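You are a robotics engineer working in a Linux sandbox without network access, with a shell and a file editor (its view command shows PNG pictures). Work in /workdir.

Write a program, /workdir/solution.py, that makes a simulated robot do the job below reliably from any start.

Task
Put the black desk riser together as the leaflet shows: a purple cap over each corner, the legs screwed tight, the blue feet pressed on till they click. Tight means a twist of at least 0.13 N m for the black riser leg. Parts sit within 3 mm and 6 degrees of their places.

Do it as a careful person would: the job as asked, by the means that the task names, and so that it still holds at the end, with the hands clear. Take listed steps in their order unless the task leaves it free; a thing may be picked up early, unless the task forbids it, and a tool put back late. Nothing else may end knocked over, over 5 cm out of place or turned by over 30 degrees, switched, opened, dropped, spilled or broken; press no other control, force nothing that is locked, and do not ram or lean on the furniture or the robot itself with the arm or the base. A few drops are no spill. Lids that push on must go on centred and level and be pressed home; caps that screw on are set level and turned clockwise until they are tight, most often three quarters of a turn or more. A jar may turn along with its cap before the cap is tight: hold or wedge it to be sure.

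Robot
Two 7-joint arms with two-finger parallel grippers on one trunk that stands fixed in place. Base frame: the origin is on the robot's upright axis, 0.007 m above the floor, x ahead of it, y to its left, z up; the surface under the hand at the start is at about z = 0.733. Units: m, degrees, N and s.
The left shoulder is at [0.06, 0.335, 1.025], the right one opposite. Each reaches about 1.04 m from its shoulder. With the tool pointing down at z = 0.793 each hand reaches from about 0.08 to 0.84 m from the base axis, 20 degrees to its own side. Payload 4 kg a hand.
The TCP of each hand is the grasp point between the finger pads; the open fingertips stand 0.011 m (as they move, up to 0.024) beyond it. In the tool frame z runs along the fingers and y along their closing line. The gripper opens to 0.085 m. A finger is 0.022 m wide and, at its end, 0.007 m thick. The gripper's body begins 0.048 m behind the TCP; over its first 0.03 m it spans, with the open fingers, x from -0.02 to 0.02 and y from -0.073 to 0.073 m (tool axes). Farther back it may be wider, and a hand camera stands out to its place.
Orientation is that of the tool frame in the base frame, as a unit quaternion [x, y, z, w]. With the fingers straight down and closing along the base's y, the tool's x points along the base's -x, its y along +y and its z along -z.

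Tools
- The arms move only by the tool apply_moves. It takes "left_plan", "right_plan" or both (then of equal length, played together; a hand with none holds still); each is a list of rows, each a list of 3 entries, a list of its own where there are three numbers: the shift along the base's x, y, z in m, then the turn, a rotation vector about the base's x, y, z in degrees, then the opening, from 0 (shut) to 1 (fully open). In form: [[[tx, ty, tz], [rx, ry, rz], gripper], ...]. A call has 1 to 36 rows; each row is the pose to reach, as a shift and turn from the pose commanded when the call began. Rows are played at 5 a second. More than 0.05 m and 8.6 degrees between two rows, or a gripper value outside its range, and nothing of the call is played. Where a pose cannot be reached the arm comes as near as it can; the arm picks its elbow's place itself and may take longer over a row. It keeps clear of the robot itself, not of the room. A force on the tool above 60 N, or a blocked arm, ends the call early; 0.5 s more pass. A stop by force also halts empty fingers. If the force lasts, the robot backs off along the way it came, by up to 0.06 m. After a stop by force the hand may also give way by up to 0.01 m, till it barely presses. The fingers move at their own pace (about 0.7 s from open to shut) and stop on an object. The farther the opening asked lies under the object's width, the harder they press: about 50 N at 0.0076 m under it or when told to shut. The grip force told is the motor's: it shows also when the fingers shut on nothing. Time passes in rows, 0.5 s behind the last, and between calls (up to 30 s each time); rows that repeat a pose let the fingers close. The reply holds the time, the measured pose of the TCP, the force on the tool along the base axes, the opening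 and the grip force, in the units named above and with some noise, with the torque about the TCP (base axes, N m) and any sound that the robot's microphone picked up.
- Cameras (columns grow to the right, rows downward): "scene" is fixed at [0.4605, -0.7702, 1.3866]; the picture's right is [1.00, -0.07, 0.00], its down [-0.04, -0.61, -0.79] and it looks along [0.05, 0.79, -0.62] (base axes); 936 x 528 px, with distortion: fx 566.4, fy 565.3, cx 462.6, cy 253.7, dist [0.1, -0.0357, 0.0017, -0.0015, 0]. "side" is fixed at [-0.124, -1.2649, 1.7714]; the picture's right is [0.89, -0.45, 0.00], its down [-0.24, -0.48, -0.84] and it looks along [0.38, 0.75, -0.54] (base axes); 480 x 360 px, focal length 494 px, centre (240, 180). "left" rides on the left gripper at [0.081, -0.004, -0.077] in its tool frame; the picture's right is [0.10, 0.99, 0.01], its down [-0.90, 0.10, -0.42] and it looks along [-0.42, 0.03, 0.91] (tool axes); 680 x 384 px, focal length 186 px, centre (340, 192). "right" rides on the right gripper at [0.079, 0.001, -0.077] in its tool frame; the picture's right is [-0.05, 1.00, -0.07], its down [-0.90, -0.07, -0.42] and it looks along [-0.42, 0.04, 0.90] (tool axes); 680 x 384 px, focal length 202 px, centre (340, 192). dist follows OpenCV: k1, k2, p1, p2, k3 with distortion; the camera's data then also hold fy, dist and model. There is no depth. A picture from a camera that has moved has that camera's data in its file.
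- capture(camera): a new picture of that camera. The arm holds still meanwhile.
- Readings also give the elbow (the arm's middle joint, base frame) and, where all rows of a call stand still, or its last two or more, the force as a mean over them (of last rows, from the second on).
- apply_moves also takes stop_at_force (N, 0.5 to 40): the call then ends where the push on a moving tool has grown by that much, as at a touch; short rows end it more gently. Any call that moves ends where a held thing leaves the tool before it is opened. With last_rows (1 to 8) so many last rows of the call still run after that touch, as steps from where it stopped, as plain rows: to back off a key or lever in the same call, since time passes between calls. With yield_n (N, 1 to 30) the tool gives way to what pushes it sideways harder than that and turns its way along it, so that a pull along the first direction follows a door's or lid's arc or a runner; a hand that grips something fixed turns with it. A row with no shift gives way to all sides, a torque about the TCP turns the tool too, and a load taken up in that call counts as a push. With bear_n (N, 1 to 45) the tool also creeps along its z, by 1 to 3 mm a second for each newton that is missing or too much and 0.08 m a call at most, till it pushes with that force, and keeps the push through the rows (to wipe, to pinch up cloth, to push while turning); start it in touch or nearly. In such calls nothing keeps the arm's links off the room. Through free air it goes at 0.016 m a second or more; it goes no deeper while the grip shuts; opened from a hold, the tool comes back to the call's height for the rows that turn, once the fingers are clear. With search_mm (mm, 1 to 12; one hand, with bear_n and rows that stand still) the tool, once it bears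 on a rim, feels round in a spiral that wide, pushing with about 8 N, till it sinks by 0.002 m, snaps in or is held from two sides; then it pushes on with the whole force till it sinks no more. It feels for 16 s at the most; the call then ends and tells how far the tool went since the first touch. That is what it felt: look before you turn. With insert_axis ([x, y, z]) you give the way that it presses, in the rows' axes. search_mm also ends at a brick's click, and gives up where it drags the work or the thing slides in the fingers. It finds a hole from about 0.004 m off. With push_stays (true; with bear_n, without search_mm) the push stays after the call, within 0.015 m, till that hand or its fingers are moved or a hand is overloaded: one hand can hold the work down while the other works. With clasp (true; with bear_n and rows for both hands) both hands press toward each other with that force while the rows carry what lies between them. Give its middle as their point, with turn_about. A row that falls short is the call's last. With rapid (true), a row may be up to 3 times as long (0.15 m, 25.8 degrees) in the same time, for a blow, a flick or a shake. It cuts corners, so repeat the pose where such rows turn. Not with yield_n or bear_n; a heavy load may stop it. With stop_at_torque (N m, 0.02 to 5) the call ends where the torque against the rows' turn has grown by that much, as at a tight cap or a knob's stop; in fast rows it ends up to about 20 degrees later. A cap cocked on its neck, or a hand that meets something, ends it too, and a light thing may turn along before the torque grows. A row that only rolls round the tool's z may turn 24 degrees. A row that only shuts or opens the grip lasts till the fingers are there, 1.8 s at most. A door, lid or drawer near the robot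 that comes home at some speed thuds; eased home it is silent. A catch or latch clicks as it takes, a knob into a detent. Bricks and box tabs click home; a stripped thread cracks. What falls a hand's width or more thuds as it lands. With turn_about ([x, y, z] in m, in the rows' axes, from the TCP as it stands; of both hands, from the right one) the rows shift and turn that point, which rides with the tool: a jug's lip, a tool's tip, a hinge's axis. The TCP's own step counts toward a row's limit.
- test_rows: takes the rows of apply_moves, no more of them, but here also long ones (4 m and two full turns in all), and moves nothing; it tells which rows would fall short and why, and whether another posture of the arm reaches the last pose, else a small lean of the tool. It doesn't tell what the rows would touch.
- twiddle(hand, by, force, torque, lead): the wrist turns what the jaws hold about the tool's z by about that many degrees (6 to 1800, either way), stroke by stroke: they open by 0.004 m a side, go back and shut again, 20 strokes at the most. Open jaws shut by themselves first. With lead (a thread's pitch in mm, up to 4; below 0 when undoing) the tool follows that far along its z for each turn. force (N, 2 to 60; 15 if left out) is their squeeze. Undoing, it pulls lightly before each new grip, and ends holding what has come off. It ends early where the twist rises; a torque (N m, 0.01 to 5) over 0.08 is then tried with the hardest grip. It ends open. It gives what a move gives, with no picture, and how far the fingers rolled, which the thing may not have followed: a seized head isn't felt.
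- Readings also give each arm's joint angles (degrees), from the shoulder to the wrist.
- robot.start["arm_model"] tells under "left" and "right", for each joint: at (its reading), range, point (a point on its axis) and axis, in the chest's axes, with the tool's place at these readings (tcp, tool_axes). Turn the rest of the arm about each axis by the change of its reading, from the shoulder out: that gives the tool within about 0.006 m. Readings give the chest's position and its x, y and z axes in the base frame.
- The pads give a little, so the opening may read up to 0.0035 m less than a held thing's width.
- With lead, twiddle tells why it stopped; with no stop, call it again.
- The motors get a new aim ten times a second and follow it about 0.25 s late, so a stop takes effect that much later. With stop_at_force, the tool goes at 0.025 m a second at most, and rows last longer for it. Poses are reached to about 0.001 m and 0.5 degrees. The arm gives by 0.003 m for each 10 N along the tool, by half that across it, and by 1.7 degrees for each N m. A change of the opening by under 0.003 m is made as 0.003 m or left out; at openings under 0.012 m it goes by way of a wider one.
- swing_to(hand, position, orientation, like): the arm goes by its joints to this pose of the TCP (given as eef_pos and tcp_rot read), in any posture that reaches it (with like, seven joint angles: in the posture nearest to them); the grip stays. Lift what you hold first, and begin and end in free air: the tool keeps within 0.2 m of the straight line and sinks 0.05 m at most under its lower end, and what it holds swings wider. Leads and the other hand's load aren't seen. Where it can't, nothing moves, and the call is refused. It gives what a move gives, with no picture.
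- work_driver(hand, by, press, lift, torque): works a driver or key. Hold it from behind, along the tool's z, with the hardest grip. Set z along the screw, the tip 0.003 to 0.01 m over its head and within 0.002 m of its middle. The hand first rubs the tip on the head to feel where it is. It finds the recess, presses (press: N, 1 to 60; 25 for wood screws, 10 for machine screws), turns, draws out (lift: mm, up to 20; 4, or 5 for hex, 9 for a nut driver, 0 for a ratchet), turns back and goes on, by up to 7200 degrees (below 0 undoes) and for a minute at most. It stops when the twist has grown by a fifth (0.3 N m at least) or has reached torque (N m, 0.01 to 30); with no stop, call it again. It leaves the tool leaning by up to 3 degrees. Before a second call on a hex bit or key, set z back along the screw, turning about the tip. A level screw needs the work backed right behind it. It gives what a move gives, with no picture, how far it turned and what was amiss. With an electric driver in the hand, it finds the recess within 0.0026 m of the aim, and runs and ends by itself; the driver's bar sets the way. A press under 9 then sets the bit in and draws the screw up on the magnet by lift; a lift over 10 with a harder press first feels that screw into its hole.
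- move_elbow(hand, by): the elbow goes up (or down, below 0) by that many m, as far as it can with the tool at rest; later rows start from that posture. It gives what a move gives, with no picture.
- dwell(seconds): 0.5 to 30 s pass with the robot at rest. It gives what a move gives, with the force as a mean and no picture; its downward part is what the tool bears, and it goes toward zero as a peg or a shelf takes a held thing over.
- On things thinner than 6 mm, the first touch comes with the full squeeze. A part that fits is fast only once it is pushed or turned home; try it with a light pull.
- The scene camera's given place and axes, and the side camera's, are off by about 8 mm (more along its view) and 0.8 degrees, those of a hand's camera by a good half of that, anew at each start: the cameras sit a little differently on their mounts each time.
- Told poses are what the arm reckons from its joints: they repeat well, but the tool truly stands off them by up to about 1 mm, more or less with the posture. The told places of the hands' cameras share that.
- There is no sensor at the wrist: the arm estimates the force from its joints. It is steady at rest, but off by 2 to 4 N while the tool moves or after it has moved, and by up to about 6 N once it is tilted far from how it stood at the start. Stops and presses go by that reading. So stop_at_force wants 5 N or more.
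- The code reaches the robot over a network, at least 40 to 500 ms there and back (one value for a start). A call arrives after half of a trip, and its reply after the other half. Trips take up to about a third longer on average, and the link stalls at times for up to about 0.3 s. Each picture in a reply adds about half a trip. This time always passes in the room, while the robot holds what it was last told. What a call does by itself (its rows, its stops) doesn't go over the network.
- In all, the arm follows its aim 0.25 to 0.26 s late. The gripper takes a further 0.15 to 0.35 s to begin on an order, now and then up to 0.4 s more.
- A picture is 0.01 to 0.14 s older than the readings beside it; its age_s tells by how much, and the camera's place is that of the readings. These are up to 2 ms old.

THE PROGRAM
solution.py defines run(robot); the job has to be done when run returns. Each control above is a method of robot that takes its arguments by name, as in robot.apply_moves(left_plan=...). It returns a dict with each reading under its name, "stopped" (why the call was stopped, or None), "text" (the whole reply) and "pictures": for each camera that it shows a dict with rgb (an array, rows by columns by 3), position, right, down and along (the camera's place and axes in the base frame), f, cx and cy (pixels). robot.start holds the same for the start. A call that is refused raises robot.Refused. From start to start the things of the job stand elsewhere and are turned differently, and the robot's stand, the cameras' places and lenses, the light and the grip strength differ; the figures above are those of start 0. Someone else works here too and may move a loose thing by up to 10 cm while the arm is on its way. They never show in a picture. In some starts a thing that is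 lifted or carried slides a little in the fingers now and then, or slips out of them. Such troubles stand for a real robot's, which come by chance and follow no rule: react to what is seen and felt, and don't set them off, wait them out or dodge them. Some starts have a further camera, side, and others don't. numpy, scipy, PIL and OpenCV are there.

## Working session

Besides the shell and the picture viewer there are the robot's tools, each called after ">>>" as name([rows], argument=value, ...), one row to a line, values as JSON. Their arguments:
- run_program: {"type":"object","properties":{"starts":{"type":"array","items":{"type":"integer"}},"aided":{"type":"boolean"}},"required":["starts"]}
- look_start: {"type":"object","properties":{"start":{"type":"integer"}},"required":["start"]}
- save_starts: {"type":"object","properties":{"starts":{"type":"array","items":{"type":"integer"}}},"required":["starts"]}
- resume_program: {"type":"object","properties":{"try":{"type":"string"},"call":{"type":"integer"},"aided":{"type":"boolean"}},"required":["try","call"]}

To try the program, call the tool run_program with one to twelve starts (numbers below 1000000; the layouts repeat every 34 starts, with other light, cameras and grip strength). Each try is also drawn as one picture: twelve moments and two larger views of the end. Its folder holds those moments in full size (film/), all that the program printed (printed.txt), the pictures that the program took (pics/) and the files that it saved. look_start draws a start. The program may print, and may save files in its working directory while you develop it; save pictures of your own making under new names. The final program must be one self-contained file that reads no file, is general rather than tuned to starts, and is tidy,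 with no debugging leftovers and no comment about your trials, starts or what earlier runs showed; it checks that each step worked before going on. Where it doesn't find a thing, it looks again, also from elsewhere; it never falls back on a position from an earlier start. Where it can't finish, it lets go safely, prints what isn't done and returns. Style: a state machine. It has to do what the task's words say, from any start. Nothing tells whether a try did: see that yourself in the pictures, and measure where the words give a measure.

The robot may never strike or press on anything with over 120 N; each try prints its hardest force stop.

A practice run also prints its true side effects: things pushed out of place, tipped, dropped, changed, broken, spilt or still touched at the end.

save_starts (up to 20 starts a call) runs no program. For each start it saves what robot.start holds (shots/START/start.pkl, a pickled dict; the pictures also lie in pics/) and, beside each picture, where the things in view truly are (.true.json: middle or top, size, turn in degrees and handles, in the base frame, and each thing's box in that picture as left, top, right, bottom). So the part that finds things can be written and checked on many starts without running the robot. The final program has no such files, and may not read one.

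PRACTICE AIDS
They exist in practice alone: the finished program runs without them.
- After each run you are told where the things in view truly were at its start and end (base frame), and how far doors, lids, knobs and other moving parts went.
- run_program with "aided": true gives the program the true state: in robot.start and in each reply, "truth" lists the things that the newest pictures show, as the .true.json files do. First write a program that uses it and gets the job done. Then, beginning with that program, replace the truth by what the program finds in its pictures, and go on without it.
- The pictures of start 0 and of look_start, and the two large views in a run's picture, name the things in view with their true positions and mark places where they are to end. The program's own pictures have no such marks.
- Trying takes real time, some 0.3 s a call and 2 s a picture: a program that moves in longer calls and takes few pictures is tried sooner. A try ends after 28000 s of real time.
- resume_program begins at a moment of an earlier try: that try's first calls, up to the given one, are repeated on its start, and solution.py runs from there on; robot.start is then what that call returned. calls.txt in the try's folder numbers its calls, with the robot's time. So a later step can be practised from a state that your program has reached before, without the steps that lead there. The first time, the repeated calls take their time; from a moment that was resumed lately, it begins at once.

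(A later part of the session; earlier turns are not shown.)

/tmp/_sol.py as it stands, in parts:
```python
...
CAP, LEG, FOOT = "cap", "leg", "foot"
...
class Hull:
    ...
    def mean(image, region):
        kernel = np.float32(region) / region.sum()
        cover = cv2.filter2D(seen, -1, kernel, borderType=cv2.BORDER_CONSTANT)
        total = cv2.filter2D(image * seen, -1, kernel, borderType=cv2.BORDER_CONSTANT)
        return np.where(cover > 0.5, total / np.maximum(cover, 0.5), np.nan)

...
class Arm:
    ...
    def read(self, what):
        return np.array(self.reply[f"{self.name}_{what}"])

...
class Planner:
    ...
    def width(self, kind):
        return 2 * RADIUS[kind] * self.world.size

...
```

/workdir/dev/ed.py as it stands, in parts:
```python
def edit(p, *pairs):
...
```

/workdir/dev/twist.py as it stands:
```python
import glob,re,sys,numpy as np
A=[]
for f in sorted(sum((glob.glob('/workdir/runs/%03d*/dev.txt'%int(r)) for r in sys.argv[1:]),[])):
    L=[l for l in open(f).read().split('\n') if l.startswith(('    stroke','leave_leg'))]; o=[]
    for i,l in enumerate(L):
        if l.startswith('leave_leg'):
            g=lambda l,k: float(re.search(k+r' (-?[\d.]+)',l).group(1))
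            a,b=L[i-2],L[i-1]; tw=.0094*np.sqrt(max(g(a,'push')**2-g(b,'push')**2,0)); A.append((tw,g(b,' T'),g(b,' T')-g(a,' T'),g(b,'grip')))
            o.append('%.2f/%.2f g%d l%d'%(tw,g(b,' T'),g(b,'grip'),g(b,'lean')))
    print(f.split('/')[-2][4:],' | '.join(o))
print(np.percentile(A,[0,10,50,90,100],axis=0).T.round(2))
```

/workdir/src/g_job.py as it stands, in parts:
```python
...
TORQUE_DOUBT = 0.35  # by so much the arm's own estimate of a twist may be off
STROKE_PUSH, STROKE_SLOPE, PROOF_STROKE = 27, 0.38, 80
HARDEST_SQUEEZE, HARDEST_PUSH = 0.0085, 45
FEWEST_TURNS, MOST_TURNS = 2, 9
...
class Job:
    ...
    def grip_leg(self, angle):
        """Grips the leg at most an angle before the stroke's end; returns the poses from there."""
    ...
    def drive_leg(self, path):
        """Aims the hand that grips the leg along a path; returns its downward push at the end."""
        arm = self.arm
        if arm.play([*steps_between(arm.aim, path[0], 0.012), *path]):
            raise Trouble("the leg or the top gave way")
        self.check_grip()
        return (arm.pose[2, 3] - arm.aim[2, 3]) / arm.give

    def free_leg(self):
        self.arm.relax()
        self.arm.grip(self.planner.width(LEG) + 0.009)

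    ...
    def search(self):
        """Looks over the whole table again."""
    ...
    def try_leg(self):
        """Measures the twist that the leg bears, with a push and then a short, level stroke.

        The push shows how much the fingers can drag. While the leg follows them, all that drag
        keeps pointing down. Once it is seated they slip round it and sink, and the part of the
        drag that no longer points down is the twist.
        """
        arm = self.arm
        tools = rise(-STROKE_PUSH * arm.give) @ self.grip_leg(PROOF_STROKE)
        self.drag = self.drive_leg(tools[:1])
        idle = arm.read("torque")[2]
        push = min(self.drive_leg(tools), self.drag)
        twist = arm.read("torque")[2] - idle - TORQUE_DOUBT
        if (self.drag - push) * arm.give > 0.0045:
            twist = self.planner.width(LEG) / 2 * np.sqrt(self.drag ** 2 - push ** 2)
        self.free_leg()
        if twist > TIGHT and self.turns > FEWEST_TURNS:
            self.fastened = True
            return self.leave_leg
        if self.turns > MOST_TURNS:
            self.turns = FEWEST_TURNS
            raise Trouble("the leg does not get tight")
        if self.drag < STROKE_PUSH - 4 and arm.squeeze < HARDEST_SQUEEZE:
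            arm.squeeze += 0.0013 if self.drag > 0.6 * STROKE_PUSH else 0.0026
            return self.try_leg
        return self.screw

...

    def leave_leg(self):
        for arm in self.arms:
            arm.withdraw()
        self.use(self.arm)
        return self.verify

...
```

```bash
cd /workdir && python3 - <<'E'
L=[l.split() for l in open('runs/034_start5107/calls.txt')]
run=0
for i,l in enumerate(L):
    if l[3]=='apply_moves': run+=1
    else:
        if run>25: print('apply run', run, 'calls', i-run+1,'to', i, 't', L[i-run][1], l[1], 'then', l[3])
        run=0
print([ (l[0],l[1]) for l in L if l[3]=='capture' and 380<float(l[1])<1400])
E
ls runs/034_start5107/pics | head -200 | tr '\n' ' '; grep -n "stroke\|try_leg\|leave_leg\|reach_leg" runs/035_start5107/dev.txt | head -120
```

```text
apply run 134 calls 231 to 364 t 401.3 647.5 then move_elbow
apply run 47 calls 376 to 422 t 668.6 749.0 then move_elbow
apply run 101 calls 460 to 560 t 805.8 997.5 then move_elbow
apply run 84 calls 599 to 682 t 1059.9 1250.4 then move_elbow
apply run 82 calls 716 to 797 t 1300.0 1461.6 then move_elbow
[('221', '385.7'), ('230', '398.3'), ('373', '662.6'), ('375', '665.8'), ('432', '765.1'), ('434', '767.2'), ('436', '769.3'), ('438', '772.4'), ('449', '789.6'), ('459', '802.9'), ('571', '1014.3'), ('573', '1017.6'), ('575', '1019.9'), ('581', '1034.2'), ('589', '1045.6'), ('598', '1057.4'), ('689', '1260.8'), ('691', '1263.5'), ('693', '1265.6'), ('696', '1270.3'), ('706', '1285.4'), ('715', '1297.1')]
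000_left.json 000_left.png 000_right.json 000_right.png 000_scene.json 000_scene.png 000_side.json 000_side.png 001_left.json 001_left.png 002_right.json 002_right.png 010_right.json 010_right.png 013_right.json 013_right.png 015_right.json 015_right.png 017_right.json 017_right.png 022_right.json 022_right.png 025_right.json 025_right.png 028_right.json 028_right.png 034_right.json 034_right.png 037_right.json 037_right.png 044_left.json 044_left.png 047_left.json 047_left.png 049_left.json 049_left.png 051_left.json 051_left.png 056_left.json 056_left.png 059_left.json 059_left.png 062_left.json 062_left.png 067_left.json 067_left.png 070_left.json 070_left.png 074_left.json 074_left.png 076_left.json 076_left.png 083_left.json 083_left.png 096_left.json 096_left.png 109_left.json 109_left.png 113_left.json 113_left.png 115_left.json 115_left.png 119_left.json 119_left.png 130_left.json 130_left.png 141_left.json 141_left.png 144_left.json 144_left.png 147_left.json 147_left.png 150_left.json 150_left.png 161_left.json 161_left.png 172_left.json 172_left.png 174_left.json 174_left.png 176_left.json 176_left.png 182_left.json 182_left.png 195_left.json 195_left.png 207_left.json 207_left.png 209_left.json 209_left.png 212_left.json 212_left.png 222_left.json 222_left.png 233_left.json 233_left.png 242_right.json 242_right.png 244_right.json 244_right.png 246_right.json 246_right.png 255_right.json 255_right.png 264_right.json 264_right.png 417_right.json 417_right.png 419_right.json 419_right.png 478_right.json 478_right.png 481_right.json 481_right.png 483_right.json 483_right.png 485_right.json 485_right.png 496_right.json 496_right.png 506_right.json 506_right.png 623_left.json 623_left.png 625_left.json 625_left.png 627_left.json 627_left.png 633_right.json 633_right.png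 641_right.json 641_right.png 651_right.json 651_right.png 745_right.json 745_right.png 747_right.json 747_right.png 749_right.json 749_right.png 752_right.json 752_right.png 762_right.json 762_right.png 772_right.json 772_right.png 867_left.json 867_left.png 870_left.json 870_left.png 872_left.json 872_left.png 874_left.json 874_left.png 883_left.json 883_left.png 892_left.json 892_left.png 894_left.json 894_left.png 897_left.json 897_left.png 899_left.json 899_left.png 908_left.json 908_left.png 919_left.json 919_left.png 921_left.json 921_left.png 923_left.json 923_left.png 926_left.json 926_left.png 934_left.json 934_left.png 944_left.json 944_left.png 950_right.json 950_right.png 953_right.json 953_right.png 957_right.json 957_right.png 967_right.json 967_right.png 978_right.json 978_right.png 123:reach_leg leg call 201 t 314 real 311
124:try_leg leg call 212 t 336 real 328
125:    stroke right lean 0 n 1 sq 2.8 grip 19 push 12.4 Fz 12.1 lag 8.3 off [1.9 0.4] T 0.06 turns 0.2
126:    stroke right lean 0 n 6 sq 2.8 grip 18 push 10.2 Fz 10.5 lag 6.8 off [ 0.8 -1.3] T 0.10 turns 0.2
127:try_leg leg call 218 t 344 real 345
128:    stroke right lean 0 n 1 sq 5.4 grip 18 push 13.4 Fz 12.5 lag 9.0 off [2.2 0. ] T 0.14 turns 0.4
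129:    stroke right lean 0 n 6 sq 5.4 grip 18 push 9.6 Fz 11.0 lag 6.4 off [ 0.5 -1.8] T 0.21 turns 0.4
130:try_leg leg call 224 t 353 real 362
131:    stroke right lean 0 n 1 sq 8.0 grip 23 push 15.1 Fz 15.2 lag 10.1 off [1.6 0.7] T 0.11 turns 0.7
132:    stroke right lean 0 n 6 sq 8.0 grip 23 push 13.0 Fz 15.8 lag 8.7 off [ 0.5 -1.4] T 0.13 turns 0.7
133:try_leg leg call 230 t 363 real 386
134:    stroke right lean 0 n 1 sq 10.6 grip 29 push 18.4 Fz 17.7 lag 12.3 off [ 2.  -0.1] T 0.17 turns 0.9
135:    stroke right lean 0 n 6 sq 10.6 grip 29 push 15.7 Fz 18.4 lag 10.5 off [ 0.1 -2.2] T 0.09 turns 0.9
136:    stroke right lean 0 n 15 sq 10.6 grip 31 push 19.4 Fz 21.4 lag 13.0 off [1.  0.4] T 0.13 turns 1.5
137:    stroke right lean 0 n 15 sq 10.6 grip 30 push 15.5 Fz 14.8 lag 10.4 off [ 0.8 -0.1] T 0.12 turns 2.1
138:    stroke right lean 0 n 15 sq 10.6 grip 30 push 14.6 Fz 16.5 lag 9.8 off [ 0.7 -0.2] T 0.19 turns 2.8
139:    stroke right lean 0 n 15 sq 10.6 grip 30 push 16.0 Fz 18.7 lag 10.7 off [ 0.7 -0.7] T 0.15 turns 3.4
140:    stroke right lean 1 n 15 sq 10.6 grip 30 push 17.5 Fz 19.2 lag 11.7 off [0.5 1.3] T 0.13 turns 4.0
141:    stroke right lean 0 n 15 sq 10.6 grip 30 push 9.0 Fz 10.7 lag 6.0 off [ 0.1 -0.2] T 0.25 turns 4.6
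142:try_leg leg call 266 t 443 real 542
143:    stroke right lean 1 n 1 sq 10.6 grip 30 push 16.4 Fz 18.3 lag 11.0 off [1.6 0.1] T 0.01 turns 4.8
144:    stroke right lean 0 n 6 sq 10.6 grip 30 push 7.2 Fz 8.1 lag 4.8 off [ 0.2 -1.5] T 0.28 turns 4.8
145:    stroke right lean 0 n 15 sq 10.6 grip 30 push 9.0 Fz 9.5 lag 6.0 off [ 0.7 -0.4] T 0.25 turns 5.5
146:try_leg leg call 277 t 463 real 587
147:    stroke right lean 0 n 1 sq 10.6 grip 29 push 17.7 Fz 18.0 lag 11.9 off [1.8 0.4] T 0.06 turns 5.7
148:    stroke right lean 0 n 6 sq 10.6 grip 30 push 7.8 Fz 9.0 lag 5.2 off [ 0.4 -1.7] T 0.23 turns 5.7
149:leave_leg leg call 283 t 472 real 609
175:reach_leg leg call 320 t 525 real 661
176:try_leg leg call 333 t 548 real 679
177:    stroke right lean 21 n 1 sq 10.6 grip 30 push 18.8 Fz 15.3 lag 15.3 off [2.6 1.3] T 0.00 turns 0.2
178:    stroke right lean 20 n 11 sq 10.6 grip 31 push 17.6 Fz 15.4 lag 14.4 off [ 2.7 -1.6] T 0.11 turns 0.2
179:    stroke right lean 21 n 19 sq 10.6 grip 30 push 24.8 Fz 22.0 lag 20.3 off [2.  0.4] T 0.23 turns 0.6
180:    stroke right lean 21 n 19 sq 10.6 grip 30 push 24.3 Fz 22.5 lag 19.9 off [2.2 0.4] T 0.21 turns 1.0
181:    stroke right lean 21 n 19 sq 10.6 grip 30 push 23.8 Fz 22.7 lag 19.5 off [2.4 0.1] T 0.03 turns 1.4
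182:    stroke right lean 21 n 19 sq 10.6 grip 30 push 24.2 Fz 21.8 lag 19.8 off [2.3 0. ] T 0.14 turns 1.8
183:    stroke right lean 21 n 19 sq 10.6 grip 30 push 23.3 Fz 24.0 lag 19.1 off [2.  0.5] T 0.11 turns 2.2
184:    stroke right lean 21 n 19 sq 10.6 grip 30 push 23.7 Fz 22.9 lag 19.4 off [1.9 0.2] T 0.28 turns 2.6
185:    stroke right lean 21 n 19 sq 10.6 grip 30 push 24.1 Fz 22.4 lag 19.7 off [ 2.2 -0.2] T 0.22 turns 3.0
186:    stroke right lean 21 n 19 sq 10.6 grip 30 push 23.7 Fz 23.0 lag 19.4 off [ 2.2 -0.1] T 0.09 turns 3.4
187:    stroke right lean 21 n 19 sq 10.6 grip 30 push 23.7 Fz 21.7 lag 19.4 off [2.2 0.2] T 0.16 turns 3.8
188:    stroke right lean 21 n 19 sq 10.6 grip 30 push 15.3 Fz 14.5 lag 12.5 off [1.9 0.7] T 0.34 turns 4.2
189:    stroke right lean 20 n 19 sq 10.6 grip 30 push 11.6 Fz 12.2 lag 9.5 off [ 1.1 -0.3] T 0.32 turns 4.6
190:try_leg leg call 394 t 698 real 1059
191:    stroke right lean 21 n 1 sq 10.6 grip 30 push 19.8 Fz 15.1 lag 16.2 off [2.8 1.4] T -0.05 turns 4.8
192:    stroke right lean 20 n 11 sq 10.6 grip 30 push 10.9 Fz 11.5 lag 8.9 off [1.6 0.2] T 0.28 turns 4.8
193:leave_leg leg call 400 t 708 real 1085
219:reach_leg leg call 437 t 764 real 1141
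220:try_leg leg call 451 t 789 real 1161
221:    stroke left lean 0 n 1 sq 2.8 grip 18 push 13.2 Fz 11.4 lag 7.0 off [ 1.2 -1.3] T -0.04 turns 0.2
222:    stroke left lean 0 n 6 sq 2.8 grip 18 push 11.1 Fz 10.8 lag 5.9 off [-0.3 -1.6] T 0.04 turns 0.2
223:try_leg leg call 457 t 797 real 1182
224:    stroke left lean 0 n 1 sq 5.4 grip 18 push 10.0 Fz 12.2 lag 5.3 off [ 1.  -1.2] T -0.06 turns 0.4
225:    stroke left lean 0 n 6 sq 5.4 grip 17 push 9.4 Fz 11.6 lag 5.0 off [-0.1 -1.1] T 0.00 turns 0.4
226:try_leg leg call 463 t 806 real 1208
227:    stroke left lean 0 n 1 sq 8.0 grip 23 push 14.3 Fz 14.4 lag 7.6 off [ 0.8 -1.4] T 0.11 turns 0.7
228:    stroke left lean 0 n 6 sq 8.0 grip 24 push 13.6 Fz 15.9 lag 7.2 off [-0.8 -1.6] T -0.08 turns 0.7
229:try_leg leg call 469 t 815 real 1234
230:    stroke left lean 0 n 1 sq 10.6 grip 29 push 17.2 Fz 16.9 lag 9.1 off [ 1.2 -0.9] T -0.12 turns 0.9
231:    stroke left lean 0 n 6 sq 10.6 grip 29 push 15.9 Fz 16.9 lag 8.4 off [ 0.2 -1.3] T 0.07 turns 0.9
232:    stroke left lean 1 n 15 sq 10.6 grip 30 push 22.1 Fz 24.1 lag 11.7 off [ 0.1 -1.1] T 0.02 turns 1.5
233:    stroke left lean 0 n 15 sq 10.6 grip 30 push 20.2 Fz 19.9 lag 10.7 off [ 0.2 -0.9] T 0.06 turns 2.1
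234:    stroke left lean 0 n 15 sq 10.6 grip 30 push 21.9 Fz 22.1 lag 11.6 off [ 0.1 -1.2] T 0.14 turns 2.8
235:    stroke left lean 0 n 15 sq 10.6 grip 30 push 17.0 Fz 17.2 lag 9.0 off [-0.  -1.2] T -0.03 turns 3.4
236:    stroke left lean 1 n 15 sq 10.6 grip 30 push 19.0 Fz 22.0 lag 10.1 off [ 0.6 -1.4] T 0.05 turns 4.0
237:    stroke left lean 0 n 15 sq 10.6 grip 30 push 12.2 Fz 12.0 lag 6.5 off [ 0.7 -0.7] T 0.33 turns 4.6
238:    stroke left lean 0 n 15 sq 10.6 grip 29 push 11.1 Fz 9.0 lag 5.9 off [-0.2 -1.1] T 0.13 turns 5.2
239:try_leg leg call 510 t 905 real 1501
240:    stroke left lean 0 n 1 sq 10.6 grip 30 push 18.9 Fz 17.6 lag 10.0 off [ 0.4 -0.9] T -0.01 turns 5.5
241:    stroke left lean 0 n 6 sq 10.6 grip 30 push 9.2 Fz 10.2 lag 4.9 off [ 0.2 -1.3] T 0.19 turns 5.5
242:leave_leg leg call 516 t 913 real 1523
268:reach_leg leg call 554 t 971 real 1577
269:try_leg leg call 566 t 993 real 1591
270:    stroke left lean 0 n 1 sq 10.6 grip 30 push 17.2 Fz 15.6 lag 11.3 off [ 0.9 -1.3] T 0.10 turns 0.2
271:    stroke left lean 1 n 6 sq 10.6 grip 31 push 16.7 Fz 17.7 lag 11.0 off [-0.4 -2. ] T 0.18 turns 0.2
272:    stroke left lean 1 n 15 sq 10.6 grip 30 push 22.4 Fz 22.7 lag 14.7 off [ 0.  -1.7] T -0.09 turns 0.8
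273:    stroke left lean 0 n 15 sq 10.6 grip 30 push 19.6 Fz 19.7 lag 12.9 off [ 0.7 -1.3] T -0.08 turns 1.5
274:    stroke left lean 1 n 15 sq 10.6 grip 30 push 17.1 Fz 17.0 lag 11.2 off [ 0.4 -1.3] T 0.02 turns 2.1
275:    stroke left lean 1 n 15 sq 10.6 grip 30 push 20.3 Fz 19.3 lag 13.3 off [-0.1 -1.6] T 0.11 turns 2.7
276:    stroke left lean 0 n 15 sq 10.6 grip 30 push 18.0 Fz 18.5 lag 11.9 off [ 0.4 -1.8] T -0.01 turns 3.3
277:    stroke left lean 0 n 15 sq 10.6 grip 30 push 17.7 Fz 19.2 lag 11.6 off [ 0.2 -1.5] T 0.14 turns 4.0
278:    stroke left lean 0 n 15 sq 10.6 grip 30 push 9.9 Fz 10.9 lag 6.5 off [0.7 0.2] T 0.33 turns 4.6
279:try_leg leg call 607 t 1082 real 1824
280:    stroke left lean 0 n 1 sq 10.6 grip 31 push 16.2 Fz 18.0 lag 10.7 off [ 1.2 -2. ] T 0.10 turns 4.8
281:    stroke left lean 0 n 6 sq 10.6 grip 30 push 7.7 Fz 7.5 lag 5.1 off [1.  0.7] T 0.03 turns 4.8
282:    stroke left lean 0 n 15 sq 10.6 grip 30 push 10.8 Fz 9.4 lag 7.1 off [ 0.8 -0.9] T 0.05 turns 5.4
283:try_leg leg call 618 t 1102 real 1882
284:    stroke left lean 1 n 1 sq 10.6 grip 31 push 16.2 Fz 16.2 lag 10.7 off [ 1.5 -1.5] T 0.09 turns 5.6
285:    stroke left lean 0 n 6 sq 10.6 grip 30 push 7.3 Fz 8.9 lag 4.8 off [0.9 0.5] T 0.19 turns 5.6
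286:    stroke left lean 1 n 15 sq 10.6 grip 30 push 10.5 Fz 9.4 lag 6.9 off [3.  0.9] T 0.16 turns 6.3
287:try_leg leg call 629 t 1122 real 1941
288:    stroke left lean 1 n 1 sq 10.6 grip 30 push 16.5 Fz 16.7 lag 10.9 off [ 1.4 -1.9] T 0.05 turns 6.5
289:    stroke left lean 0 n 6 sq 10.6 grip 30 push 7.3 Fz 8.9 lag 4.8 off [-0.1 -0.5] T 0.00 turns 6.5
290:    stroke left lean 1 n 15 sq 10.6 grip 30 push 9.3 Fz 9.5 lag 6.1 off [2.9 0.9] T 0.13 turns 7.1
291:try_leg leg call 640 t 1142 real 2002
292:    stroke left lean 1 n 1 sq 10.6 grip 30 push 16.5 Fz 17.6 lag 10.9 off [ 1.1 -1.7] T 0.07 turns 7.3
293:    stroke left lean 0 n 6 sq 10.6 grip 30 push 6.5 Fz 6.8 lag 4.3 off [-0.2 -1. ] T 0.25 turns 7.3
294:leave_leg leg call 646 t 1151 real 2028
```

```bash
cd /workdir && python3 dev/twist.py 35; python3 - <<'E'
import glob,re,numpy as np
rows=[]
for f in sorted(glob.glob('runs/0[23]*/dev.txt')):
    T=open(f).read()
    g=[float(x) for x in re.findall(r'width [\d.]+ of 1[89]\.\d ([\d.]+)',T)]
    s=[(float(a),float(b),float(c)) for a,b,c in re.findall(r'n 1 sq ([\d.]+) grip (\d+) push ([\d.]+)',T)]
    if not s or not g: continue
    s=np.array(s); top=s[s[:,0]==s[:,0].max()]
    sl=s[s[:,2]<22]
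    rows.append((np.median(top[:,2]), '%s shut %.0f | sq %.1f grip %.0f drag %.1f | mu2 %s'%(f.split('/')[1],np.median(g),top[0,0],np.median(top[:,1]),np.median(top[:,2]), '%.2f -> max %.0f'%(np.median(sl[:,2]/sl[:,1]),np.median(sl[:,2]/sl[:,1])*np.median(g)) if len(sl) else '-')))
for r in sorted(rows): print(r[1])
E
ls dev; ls *.md dev/*.md 2>/dev/null
```

```text
start5107 0.15/0.23 g30 l0 | 0.16/0.28 g30 l20 | 0.16/0.19 g30 l0 | 0.14/0.25 g30 l0
[[ 0.14  0.14  0.15  0.16  0.16]
 [ 0.19  0.2   0.24  0.27  0.28]
 [ 0.17  0.17  0.19  0.29  0.33]
 [30.   30.   30.   30.   30.  ]]
022_start28 shut 30 | sq 9.3 grip 24 drag 21.8 | mu2 0.84 -> max 25
022_start23 shut 56 | sq 5.4 grip 28 drag 25.1 | mu2 0.96 -> max 53
033_start4097 shut 66 | sq 5.4 grip 40 drag 25.1 | mu2 0.67 -> max 44
033_start4095 shut 54 | sq 2.8 grip 17 drag 25.1 | mu2 1.08 -> max 58
025_start2068 shut 66 | sq 4.1 grip 20 drag 25.3 | mu2 1.12 -> max 73
027_start2062 shut 39 | sq 5.4 grip 22 drag 25.4 | mu2 1.12 -> max 44
024_start3 shut 81 | sq 4.1 grip 24 drag 25.6 | mu2 1.03 -> max 83
023_start1023 shut 67 | sq 5.4 grip 40 drag 25.7 | mu2 0.72 -> max 48
022_start26 shut 34 | sq 2.8 grip 18 drag 25.8 | mu2 -
025_start2042 shut 80 | sq 5.4 grip 46 drag 25.8 | mu2 0.73 -> max 59
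023_start1025 shut 46 | sq 6.7 grip 27 drag 26.0 | mu2 0.98 -> max 45
033_start4109 shut 31 | sq 6.7 grip 24 drag 26.0 | mu2 1.03 -> max 32
033_start4098 shut 60 | sq 6.7 grip 35 drag 26.1 | mu2 0.91 -> max 55
033_start4111 shut 62 | sq 4.1 grip 20 drag 26.2 | mu2 -
022_start25 shut 69 | sq 2.8 grip 19 drag 26.3 | mu2 -
033_start4083 shut 51 | sq 4.1 grip 29 drag 26.3 | mu2 1.14 -> max 59
027_start2056 shut 62 | sq 5.4 grip 36 drag 26.4 | mu2 0.87 -> max 54
024_start15 shut 58 | sq 4.1 grip 22 drag 26.4 | mu2 1.14 -> max 66
025_start2048 shut 74 | sq 6.7 grip 44 drag 26.4 | mu2 0.72 -> max 53
023_start1037 shut 92 | sq 2.8 grip 26 drag 26.5 | mu2 -
025_start2046 shut 40 | sq 5.4 grip 26 drag 26.5 | mu2 1.02 -> max 41
024_start32 shut 56 | sq 5.4 grip 27 drag 26.6 | mu2 0.97 -> max 54
022_start12 shut 88 | sq 2.8 grip 25 drag 26.6 | mu2 -
024_start28 shut 30 | sq 8.0 grip 30 drag 26.6 | mu2 0.99 -> max 29
024_start9 shut 83 | sq 2.8 grip 17 drag 26.6 | mu2 -
025_start2056 shut 62 | sq 5.4 grip 36 drag 26.6 | mu2 0.92 -> max 56
025_start2072 shut 39 | sq 2.8 grip 18 drag 26.6 | mu2 -
023_start1035 shut 51 | sq 5.4 grip 25 drag 26.6 | mu2 1.00 -> max 51
024_start31 shut 98 | sq 5.4 grip 44 drag 26.8 | mu2 0.73 -> max 71
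025_start2041 shut 43 | sq 6.7 grip 26 drag 26.8 | mu2 1.00 -> max 43
027_start2073 shut 83 | sq 5.4 grip 41 drag 26.8 | mu2 0.64 -> max 53
023_start1051 shut 63 | sq 4.1 grip 24 drag 26.9 | mu2 1.06 -> max 67
027_start2052 shut 78 | sq 2.8 grip 23 drag 26.9 | mu2 -
022_start8 shut 95 | sq 4.1 grip 28 drag 26.9 | mu2 -
027_start2065 shut 76 | sq 4.1 grip 22 drag 26.9 | mu2 1.24 -> max 94
023_start1038 shut 82 | sq 5.4 grip 49 drag 26.9 | mu2 0.58 -> max 48
022_start22 shut 65 | sq 2.8 grip 19 drag 27.0 | mu2 -
033_start4106 shut 94 | sq 2.8 grip 20 drag 27.0 | mu2 -
025_start2049 shut 67 | sq 6.7 grip 40 drag 27.1 | mu2 0.74 -> max 49
024_start12 shut 88 | sq 2.8 grip 25 drag 27.2 | mu2 -
027_start2063 shut 68 | sq 2.8 grip 24 drag 27.3 | mu2 -
033_start4085 shut 68 | sq 4.1 grip 26 drag 27.3 | mu2 -
023_start1046 shut 60 | sq 2.8 grip 17 drag 27.5 | mu2 -
base.py
build.sh
calib12.pkl
cam.py
d20.py
drop.py
ed.py
extra.py
extra0.py
extra_drop.py
extra_flip.py
extra_probe.py
extra_shove.py
fit0.py
fliptest.py
held2.py
heldtest.py
hooks.py
hooks_survey.py
legtest.py
lib.py
plantest.py
rectest.py
show.sh
stocktest.py
tidy.py
tr.py
truth.py
twist.py
uptest.py
v.py
worlds.pkl
worlds12.pkl
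yawtest.py
```

```bash
cd /workdir && grep -n "def stroke" -A62 src/f_planner.py; grep -n "LEG" src/b_shapes.py | head -30
```

```text
305:    def stroke(self, corner, braced):
306-        """The plan and the stroke that turn a corner's leg fastest."""
307-        leg, place = self.world.seat(corner, LEG), self.world.seat(corner, LEG, pose())
308-        yaws, options = np.arange(112, -113, -8), []
309-        braces = {arm: self.brace(self.other(arm), corner) if braced else None for arm in self.arms}
310-        for arm, pitch in itertools.product(self.arms, range(0, 60, 10)):
311-            outward = heading(leg[:3, 3] - arm.shoulder) - heading(leg[:3, 0])
312-            grasps = np.array([rise(0.004) @ self.grasp(LEG, pitch, outward + yaw) for yaw in yaws])
313-            good = ((self.costs(arm, LEG, leg @ grasps, ignored=leg) < 8)
314-                    & (arm.posture(leg @ grasps)[0] < 0.712))
315-            for usable, run in itertools.groupby(range(len(yaws)), key=lambda index: good[index]):
316-                run = list(run)
317-                if usable and len(run) > 3:
318-                    cost = (pitch / 3 + arm.strain(leg @ grasps[run[0]]) - len(run)
319-                            + 20 * (braces[arm] is None))
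320-                    run = run if pitch else run[::2]
321-                    options.append((Plan(cost, arm, grasps[run[len(run) // 2]], place, corner),
322-                                    Stroke(grasps[run], yaws[run] - yaws[run[-1]], braces[arm])))
323-        if not options:
324-            raise Trouble("no hand can turn the leg")
325-        return min(options, key=lambda option: option[0].cost)
326-
327-    def room(self, arm, tools, load):
328-        """The least room that the hand and its load (kind, pose in the tool frame) have."""
329-        tools, points = np.array(tools), self.world.obstacles()
330-        width = float(arm.read("width"))
331-        bodies = [(tools, hand_boxes(max(width, arm.opening), min(width, 0.04)))]
332-        if load:
333-            corners = self.world.part_points(load[0])
334-            bodies.append((tools @ load[1], np.array([[corners.min(0), corners.max(0)]])))
335-        return min(min(clearance(frames, boxes, points).min(),
336-                       carry(frames, box_corners(boxes))[..., 2].min() - self.world.table - CLUTTER)
337-                   for frames, boxes in bodies)
338-
339-    def crossing(self, arm, start, goal, load=None):
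340-        """The lowest level route from over one pose to over another that is clear."""
341-        options = []
342-        for height in max(start[2, 3], goal[2, 3]) + np.arange(0, 0.36, 0.02):
343-            route = arm.route(*(rise(height - end[2, 3]) @ end for end in (start, goal)))
344-            options.append((self.room(arm, route, load), route))
345-            if options[-1][0] > 0.016:
346-                break
347-        room, route = max(options, key=lambda option: option[0])
348-        if room < 0.002:
349-            raise Trouble("there is no clear way for the hand")
350-        return route
351-
352-
5:CAP, LEG, FOOT = "cap", "leg", "foot"
13:LEG_LENGTH, FERRULE, FOOT_HEIGHT, FOOT_SOLE = 115.0, 11.0, 24.0, 4.6
14:RADIUS = {CAP: 13.7, LEG: 9.4, FOOT: 12.6}
15:HEIGHT = {CAP: COLLAR, LEG: LEG_LENGTH, FOOT: FOOT_HEIGHT}
16:SEAT = {CAP: 0.0, LEG: PLATE, FOOT: PLATE + LEG_LENGTH + FOOT_SOLE - FOOT_HEIGHT}
32:    LEG: [[prism(circle(RADIUS[LEG]), FERRULE, LEG_LENGTH)]],
35:FERRULE_SHAPE = [[prism(circle(RADIUS[LEG]), 0, FERRULE)]]
37:LEG_END_SHAPE = [[prism(circle(RADIUS[LEG]), LEG_LENGTH)]]
```

```bash
cd /workdir; grep "width .* of" runs/035_start5107/dev.txt | cut -c1-40
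```

```text
    width 25.3 of 25.3 31.1 [ -8.9  30. 
    width 26.0 of 25.3 30.7 [ -0.4  38.2
    width 26.0 of 25.3 30.5 [-22.5  64.2
    width 26.0 of 25.3 30.6 [  -7.    72
    width 17.6 of 17.4 30.8 [ 15.9  40.7
    width 17.6 of 17.4 31.1 [18.9 29.9 1
    width 17.6 of 17.4 31.2 [ 4.9 38.  -
    width 17.6 of 17.4 30.8 [38.1 57.8  
    width 23.5 of 23.3 30.9 [ 0.7 37.8  
    width 23.5 of 23.3 30.9 [11.4 37.8 1
    width 23.5 of 23.3 31.2 [ 50.   44.2
    width 23.5 of 23.3 30.8 [ 18.8  30.4
```

```bash
cd /workdir && python3 - <<'E'
import glob,re,numpy as np
g=lambda l,k: float(re.search(k+r' (-?[\d.]+)',l).group(1))
free=[];late=[]
for f in sorted(glob.glob('runs/0[23]*/dev.txt')):
    L=[l for l in open(f).read().split('\n') if l.startswith(('    stroke','leave_leg','try_leg'))]
    for i,l in enumerate(L[:-3]):
        if l.startswith('try_leg') and L[i+1].startswith('    stroke') and L[i+2].startswith('    stroke'):
            a,b=L[i+1],L[i+2]; sink=g(a,'lag')-g(b,'lag')
            row=(sink,g(a,'push'),g(b,'push'),g(b,'turns'),g(b,' T')-g(a,' T'),g(b,' n'),g(b,'lean'),L[i+3].startswith('leave_leg'),f.split('/')[1])
            (free if g(b,'turns')<2 else late).append(row)
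F=np.array([r[:5] for r in free]); print('running',len(F),np.percentile(F[:,0],[50,90,99,100]).round(1),'torque',np.percentile(F[:,4],[1,50,99,100]).round(2))
for r in sorted(free)[-5:]: print('  ',np.round(r[:7],2),r[7:])
S=np.array([r[:5] for r in late if r[7]]); print('passed',len(S),np.percentile(S[:,0],[0,10,50,90,100]).round(1),'turns',np.percentile(S[:,3],[0,1,10,50,90,100]).round(1),'torque',np.percentile(S[:,4],[0,10,50,90,100]).round(2),S[:,4].mean().round(3),F[:,4].mean().round(3))
print('late not passed'); 
for r in sorted(late):
    if not r[7]: print('  ',np.round(r[:7],2),r[8])
E
```

```text
running 415 [1.  2.1 3.2 4.1] torque [-0.27  0.02  0.31  0.42]
   [ 3.2  26.2  20.9   0.2  -0.05  6.    0.  ] (False, '024_start31')
   [ 3.3  27.3  22.4   0.4  -0.08  6.    1.  ] (False, '025_start2053')
   [ 3.40e+00  2.26e+01  1.77e+01  2.00e-01 -2.00e-02  6.00e+00  1.00e+00] (False, '033_start4085')
   [ 3.7  26.3  21.9   0.2   0.25 11.   21.  ] (False, '025_start2046')
   [ 4.1  22.8  17.5   0.2   0.06  6.    1.  ] (False, '033_start4085')
passed 263 [ 4.2  5.6  7.7  9.6 11.4] turns [3.6 3.9 4.2 4.8 5.4 7.3] torque [-0.21  0.05  0.25  0.43  0.63] 0.243 0.01
late not passed
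   [ 0.8  24.6  23.5   2.3  -0.11  6.    1.  ] 033_start4098
   [8.00e-01 2.79e+01 2.65e+01 2.80e+00 1.00e-02 6.00e+00 0.00e+00] 022_start20
   [ 1.1  23.4  21.7   2.5  -0.07  6.    1.  ] 025_start2053
   [ 1.1 26.5 24.5  2.1  0.1  6.   0. ] 025_start2046
   [ 1.2  25.5  22.8   3.6   0.05  6.    1.  ] 024_start3
   [1.20e+00 2.64e+01 2.37e+01 3.60e+00 1.00e-02 6.00e+00 0.00e+00] 025_start2041
   [ 1.3  20.8  18.9   2.    0.11  6.    0.  ] 022_start28
   [ 1.3  23.5  22.    2.4   0.07 11.   21.  ] 025_start2046
   [ 1.6  25.2  23.2   3.9  -0.08 11.   21.  ] 033_start4109
   [ 1.6  25.4  23.1   3.6   0.08  6.    0.  ] 023_start1025
   [ 1.8  27.2  24.5   2.4   0.08  6.    0.  ] 024_start28
   [ 1.9  24.   19.8   2.3   0.18  6.    1.  ] 027_start2060
   [ 2.1  25.6  23.2   5.    0.33 11.   41.  ] 022_start12
   [ 2.2  25.6  23.4   3.9   0.25  7.   42.  ] 027_start2059
   [ 2.5  24.7  20.5   4.    0.04  6.    1.  ] 027_start2060
   [ 2.7  25.4  22.4   6.    0.47 11.   41.  ] 022_start12
   [ 3.2  27.1  23.6   4.7   0.43 11.   41.  ] 024_start12
   [ 4.1  26.1  21.5   5.5   0.26 11.   41.  ] 022_start12
   [ 4.3  27.4  22.6   5.2   0.31 11.   41.  ] 024_start12
   [ 5.6  16.2   7.7   4.8  -0.07  6.    0.  ] 035_start5107
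   [ 5.9 16.2  7.3  5.6  0.1  6.   0. ] 035_start5107
   [ 6.1  16.5   7.3   6.5  -0.05  6.    0.  ] 035_start5107
   [ 6.2  16.4   7.2   4.8   0.27  6.    0.  ] 035_start5107
```

```bash
cd /workdir && cat dev/ed.py && python3 - <<'E'
exec(open('dev/ed.py').read())
edit('g_job',
('''STROKE_PUSH, STROKE_SLOPE, PROOF_STROKE = 27, 0.38, 80''','''STROKE_PUSH, STROKE_SLOPE, PROOF_STROKE, LAST_STROKE = 27, 0.38, 80, 32'''),
('''        keeps pointing down. Once it is seated they slip round it and sink, and the part of the
        drag that no longer points down is the twist.
''','''        keeps pointing down. Once it is seated they slip round it and sink, as the drag turns
        into twist.
'''),
('''        push = min(self.drive_leg(tools), self.drag)
''','''        push = self.drive_leg(tools)
'''),
('''            twist = self.planner.width(LEG) / 2 * np.sqrt(self.drag ** 2 - push ** 2)
''','''            twist = self.planner.width(LEG) / 2 * self.drag
'''),
('''            self.fastened = True
            return self.leave_leg
        if self.turns > MOST_TURNS:''','''            return self.tighten
        if self.turns > MOST_TURNS:'''),
('''    def leave_leg(self):
''','''    def tighten(self):
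        """Turns the seated leg on without any push, so that all of the fingers' drag is twist."""
        self.drive_leg(self.grip_leg(LAST_STROKE))
        self.free_leg()
        self.fastened = True
        return self.leave_leg

    def leave_leg(self):
'''))
E
dev/build.sh; cat dev/lib.py | head -60; cat runs/034_start5102/printed.txt; ls runs/034_start5102/pics/*.png | head -46 | xargs -n1 basename | tr '\n' ' '; grep -n "^def fit_top" -A48 src/c_vision.py; grep -n "^def spot_top" -A32 src/c_vision.py
```

```text
def edit(p, *pairs):
    p='/workdir/src/'+p+'.py'; s=open(p).read()
    for a,b in pairs:
        if isinstance(a,tuple):
            assert s.count(a[0])==1,(p,a,s.count(a[0])); i=s.index(a[0]); s=s[:i]+b+s[s.index(a[1],i):]
        else:
            assert s.count(a)==1,(p,a,s.count(a)); s=s.replace(a,b)
    open(p,'w').write(s)
2044 solution.py
import glob,sys,pickle,time,os
sys.path.insert(0,'/workdir/dev')
from truth import things,start
_src=''.join(open(f).read() for f in sorted(glob.glob('/workdir/src/*.py')))
open('/tmp/_sol.py','w').write(_src)
exec(compile(_src,'/tmp/_sol.py','exec'))
np.set_printoptions(precision=4,suppress=True,linewidth=200)
def tile(ims,n):
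    ims=list(ims)
    while len(ims)%n: ims.append(np.zeros_like(ims[0]))
    return np.vstack([np.hstack(ims[i:i+n]) for i in range(0,len(ims),n)])
def bgr(v,g=.7): return np.ascontiguousarray((255*(v.rgb[...,::-1]/255)**g).astype(np.uint8))
def load(run,s):
    L=pickle.load(open(f'/workdir/runs/{run:03d}_start{s}/log.pkl','rb')); M={}; V=[]
    for e in L:
        m=M.setdefault(e['hand'],Mount(e['told'])); v=View(e['picture'],m,e['width']); v.tag=e['tag']; v.hand=e['hand']; V.append(v)
    return V,M
def calib(V):
    top,size,_,sh=max((fit_top([v],spot_top(v),MM,[10,8,5,3,2,2]) for v in V[:2]),key=lambda r:r[3])
    for reaches in([12,10,8,5],[3,2,1.5,1.5]):
        top,size,errs,sh=fit_top(V,top,size,reaches)
        for m,e in errs: m.error=e
    return top,size,sh
S12=[3,5,9,12,16,19,26,27,28,29,31,32]
def survey12(s):
    V,M=load(12,s); top,size,err=pickle.load(open('/workdir/dev/calib12.pkl','rb'))[s]
    for h in M: M[h].error=err[h]
    return [v for v in V if v.tag!='home'],top,size
NAME={CAP:'purple corner cap',LEG:'black riser leg',FOOT:'blue foot'}
def cmp(W,p,TH):
    c=(p.pose@pose(np.array((4.8,4.8,3) if p.kind==CAP else (0,0,HEIGHT[p.kind]/2))*W.size))[:3,3]
    o=min((o for o in TH if o['name']==NAME[p.kind]),key=lambda o:norm(c-o['centre'])); e=(c-o['centre'])*1000
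    if norm(e)>20: return 'X q%.2f'%p.quality
    return 'q%.2f e%.1f t%d/%s'%(p.quality,norm(e),round(tilt(p.pose)),o.get('tilt'))+(' y%d'%round(wrap(heading(p.pose[:3,0])-o['yaw'])) if p.kind==CAP else '')
def overlay(v,shape,frame,box=240,z=None,covers=None):
    pts,n=v.outline(shape,frame,v.camera,v.blind if covers is None else v.blind|v.paint(covers,2)); al=v.project(carry(frame,np.vstack(list(itertools.chain(*shape)))))
    al=np.clip(al,0,[680,384]); c=(al.min(0)+al.max(0))/2; z=z or box/(1.5*max((al.max(0)-al.min(0)).max(),8))
    A=np.array([[z,0,box/2-z*c[0]],[0,z,box/2-z*c[1]]]); im=cv2.warpAffine(bgr(v),A,(box,box),flags=cv2.INTER_CUBIC)
    if len(pts):
        for a in v.project(carry(frame,pts))*z+A[:,2]: cv2.circle(im,tuple(a.round().astype(int).tolist()),1 if z>2 else 0,(0,255,0),-1)
    return im
import json
def events(run,s):
    d=f'/workdir/runs/{run:03d}_start{s}'; E=pickle.load(open(d+'/ev.pkl','rb'))
    files=sorted(f for f in glob.glob(d+'/pics/*.png') if not os.path.basename(f).startswith('000') and ('left' in f or 'right' in f))
    files.sort(key=lambda f:int(os.path.basename(f).split('_')[0]))
    for e,f in zip(E,files): e['file']=f
    return E
def evview(e):
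    p=json.load(open(e['file'][:-4]+'.json')); p['rgb']=cv2.imread(e['file'])[...,::-1]
    return View(p,Mount(e['told'],e['error']),e['width'])
def evworld(e):
    w=e['world']; W=World(w['top'],w['size']); W.table=w['table']; W.leaflet=w['leaflet']; W.mounted=w['mounted']; W.loose=[Part(k,p) for k,p in w['loose']]; return W
class FakeRobot:
    def __init__(s,n): s.start=start(n)
def arms_for(n): r=FakeRobot(n%34); return [Arm(r,h) for h in('left','right')]
find_top: the pictures of the top do not agree
The riser is assembled.
000_left.png 000_right.png 000_scene.png 000_side.png 001_left.png 002_right.png 010_right.png 013_right.png 015_right.png 017_right.png 022_right.png 025_right.png 028_right.png 033_right.png 036_right.png 043_left.png 046_left.png 048_left.png 050_left.png 056_left.png 059_left.png 062_left.png 068_left.png 071_left.png 074_left.png 075_right.png 080_right.png 083_right.png 085_right.png 087_right.png 092_right.png 094_right.png 098_right.png 104_right.png 106_right.png 113_left.png 116_left.png 118_left.png 120_left.png 126_left.png 129_left.png 133_left.png 138_left.png 141_left.png 146_left.png 148_left.png 251:def fit_top(views, guess, size, reaches):
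252-    """Fits the top's pose, the kit's size (m per nominal mm) and the cameras' mounts together.
253-
254-    Returns the pose, the size, each mount with its error and the share of outline on edges.
255-    """
256-    mounts = list({id(view.mount): view.mount for view in views}.values())
257-
258-    def error(x, mount):
259-        first = 7 + 6 * [other is mount for other in mounts].index(True)
260-        return mount.error @ pose(x[first:first + 3], x[first + 3:first + 6])
261-
262-    def model(x, view):
263-        stretch = np.diag([size * (1 + x[6])] * 3 + [1])
264-        return nudged(guess, x) @ stretch, view.told @ error(x, view.mount)
265-
266-    spread = [0.02, 0.02, 0.005, 0, 0, 5, 0.05] + ([0.002] * 3 + [0.2] * 3) * len(mounts)
267-    x, share = adjust(views, TOP_SHAPE, model, spread, reaches)
268-    return nudged(guess, x), size * (1 + x[6]), [(m, error(x, m)) for m in mounts], share
269-
270-
222:def spot_top(view):
223-    """The likeliest pose of the top in one picture: a dark slab with a white label on it."""
224-    grid = floor_grid(0.006, TABLE_GUESS + TOP_THICKNESS * MM)
225-    pixels = view.project(grid)
226-    seen = np.float32(view.shows(pixels))
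227-    light = sample(view.brightness, pixels)
228-    x, y = np.meshgrid(*[np.arange(-36, 37) * 6.0] * 2, indexing="ij")
229-
230-    def mean(image, region):
231-        kernel = np.float32(region) / region.sum()
232-        cover = cv2.filter2D(seen, -1, kernel, borderType=cv2.BORDER_CONSTANT)
233-        total = cv2.filter2D(image * seen, -1, kernel, borderType=cv2.BORDER_CONSTANT)
234-        return np.where(cover > 0.5, total / np.maximum(cover, 0.5), np.nan)
235-
236-    options = []
237-    for angle in range(-180, 0, 6):
238-        cos, sin = np.cos(np.radians(angle)), np.sin(np.radians(angle))
239-        along, across = np.abs(x * cos + y * sin), np.abs(y * cos - x * sin)
240-        out = np.maximum(along - TOP_HALF[0], across - TOP_HALF[1])
241-        slab = (out < -12) & ((along > 48) | (across > 30))
242-        dark = mean(light, slab)
243-        rough = np.sqrt(np.abs(mean(light ** 2, slab) - dark ** 2))
244-        label = mean(light, (along < 30) & (across < 15)) - dark
245-        around = mean(light, (out > 12) & (out < 30)) - dark
246-        score = np.nan_to_num(np.minimum(label, around) + 0.3 * (label + around) - rough, nan=-9)
247-        options.append((score.max(), pose(grid.reshape(-1, 3)[score.argmax()], (0, 0, angle))))
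248-    return max(options, key=lambda option: option[0])[1]
249-
250-
251-def fit_top(views, guess, size, reaches):
252-    """Fits the top's pose, the kit's size (m per nominal mm) and the cameras' mounts together.
253-
254-    Returns the pose, the size, each mount with its error and the share of outline on edges.
```

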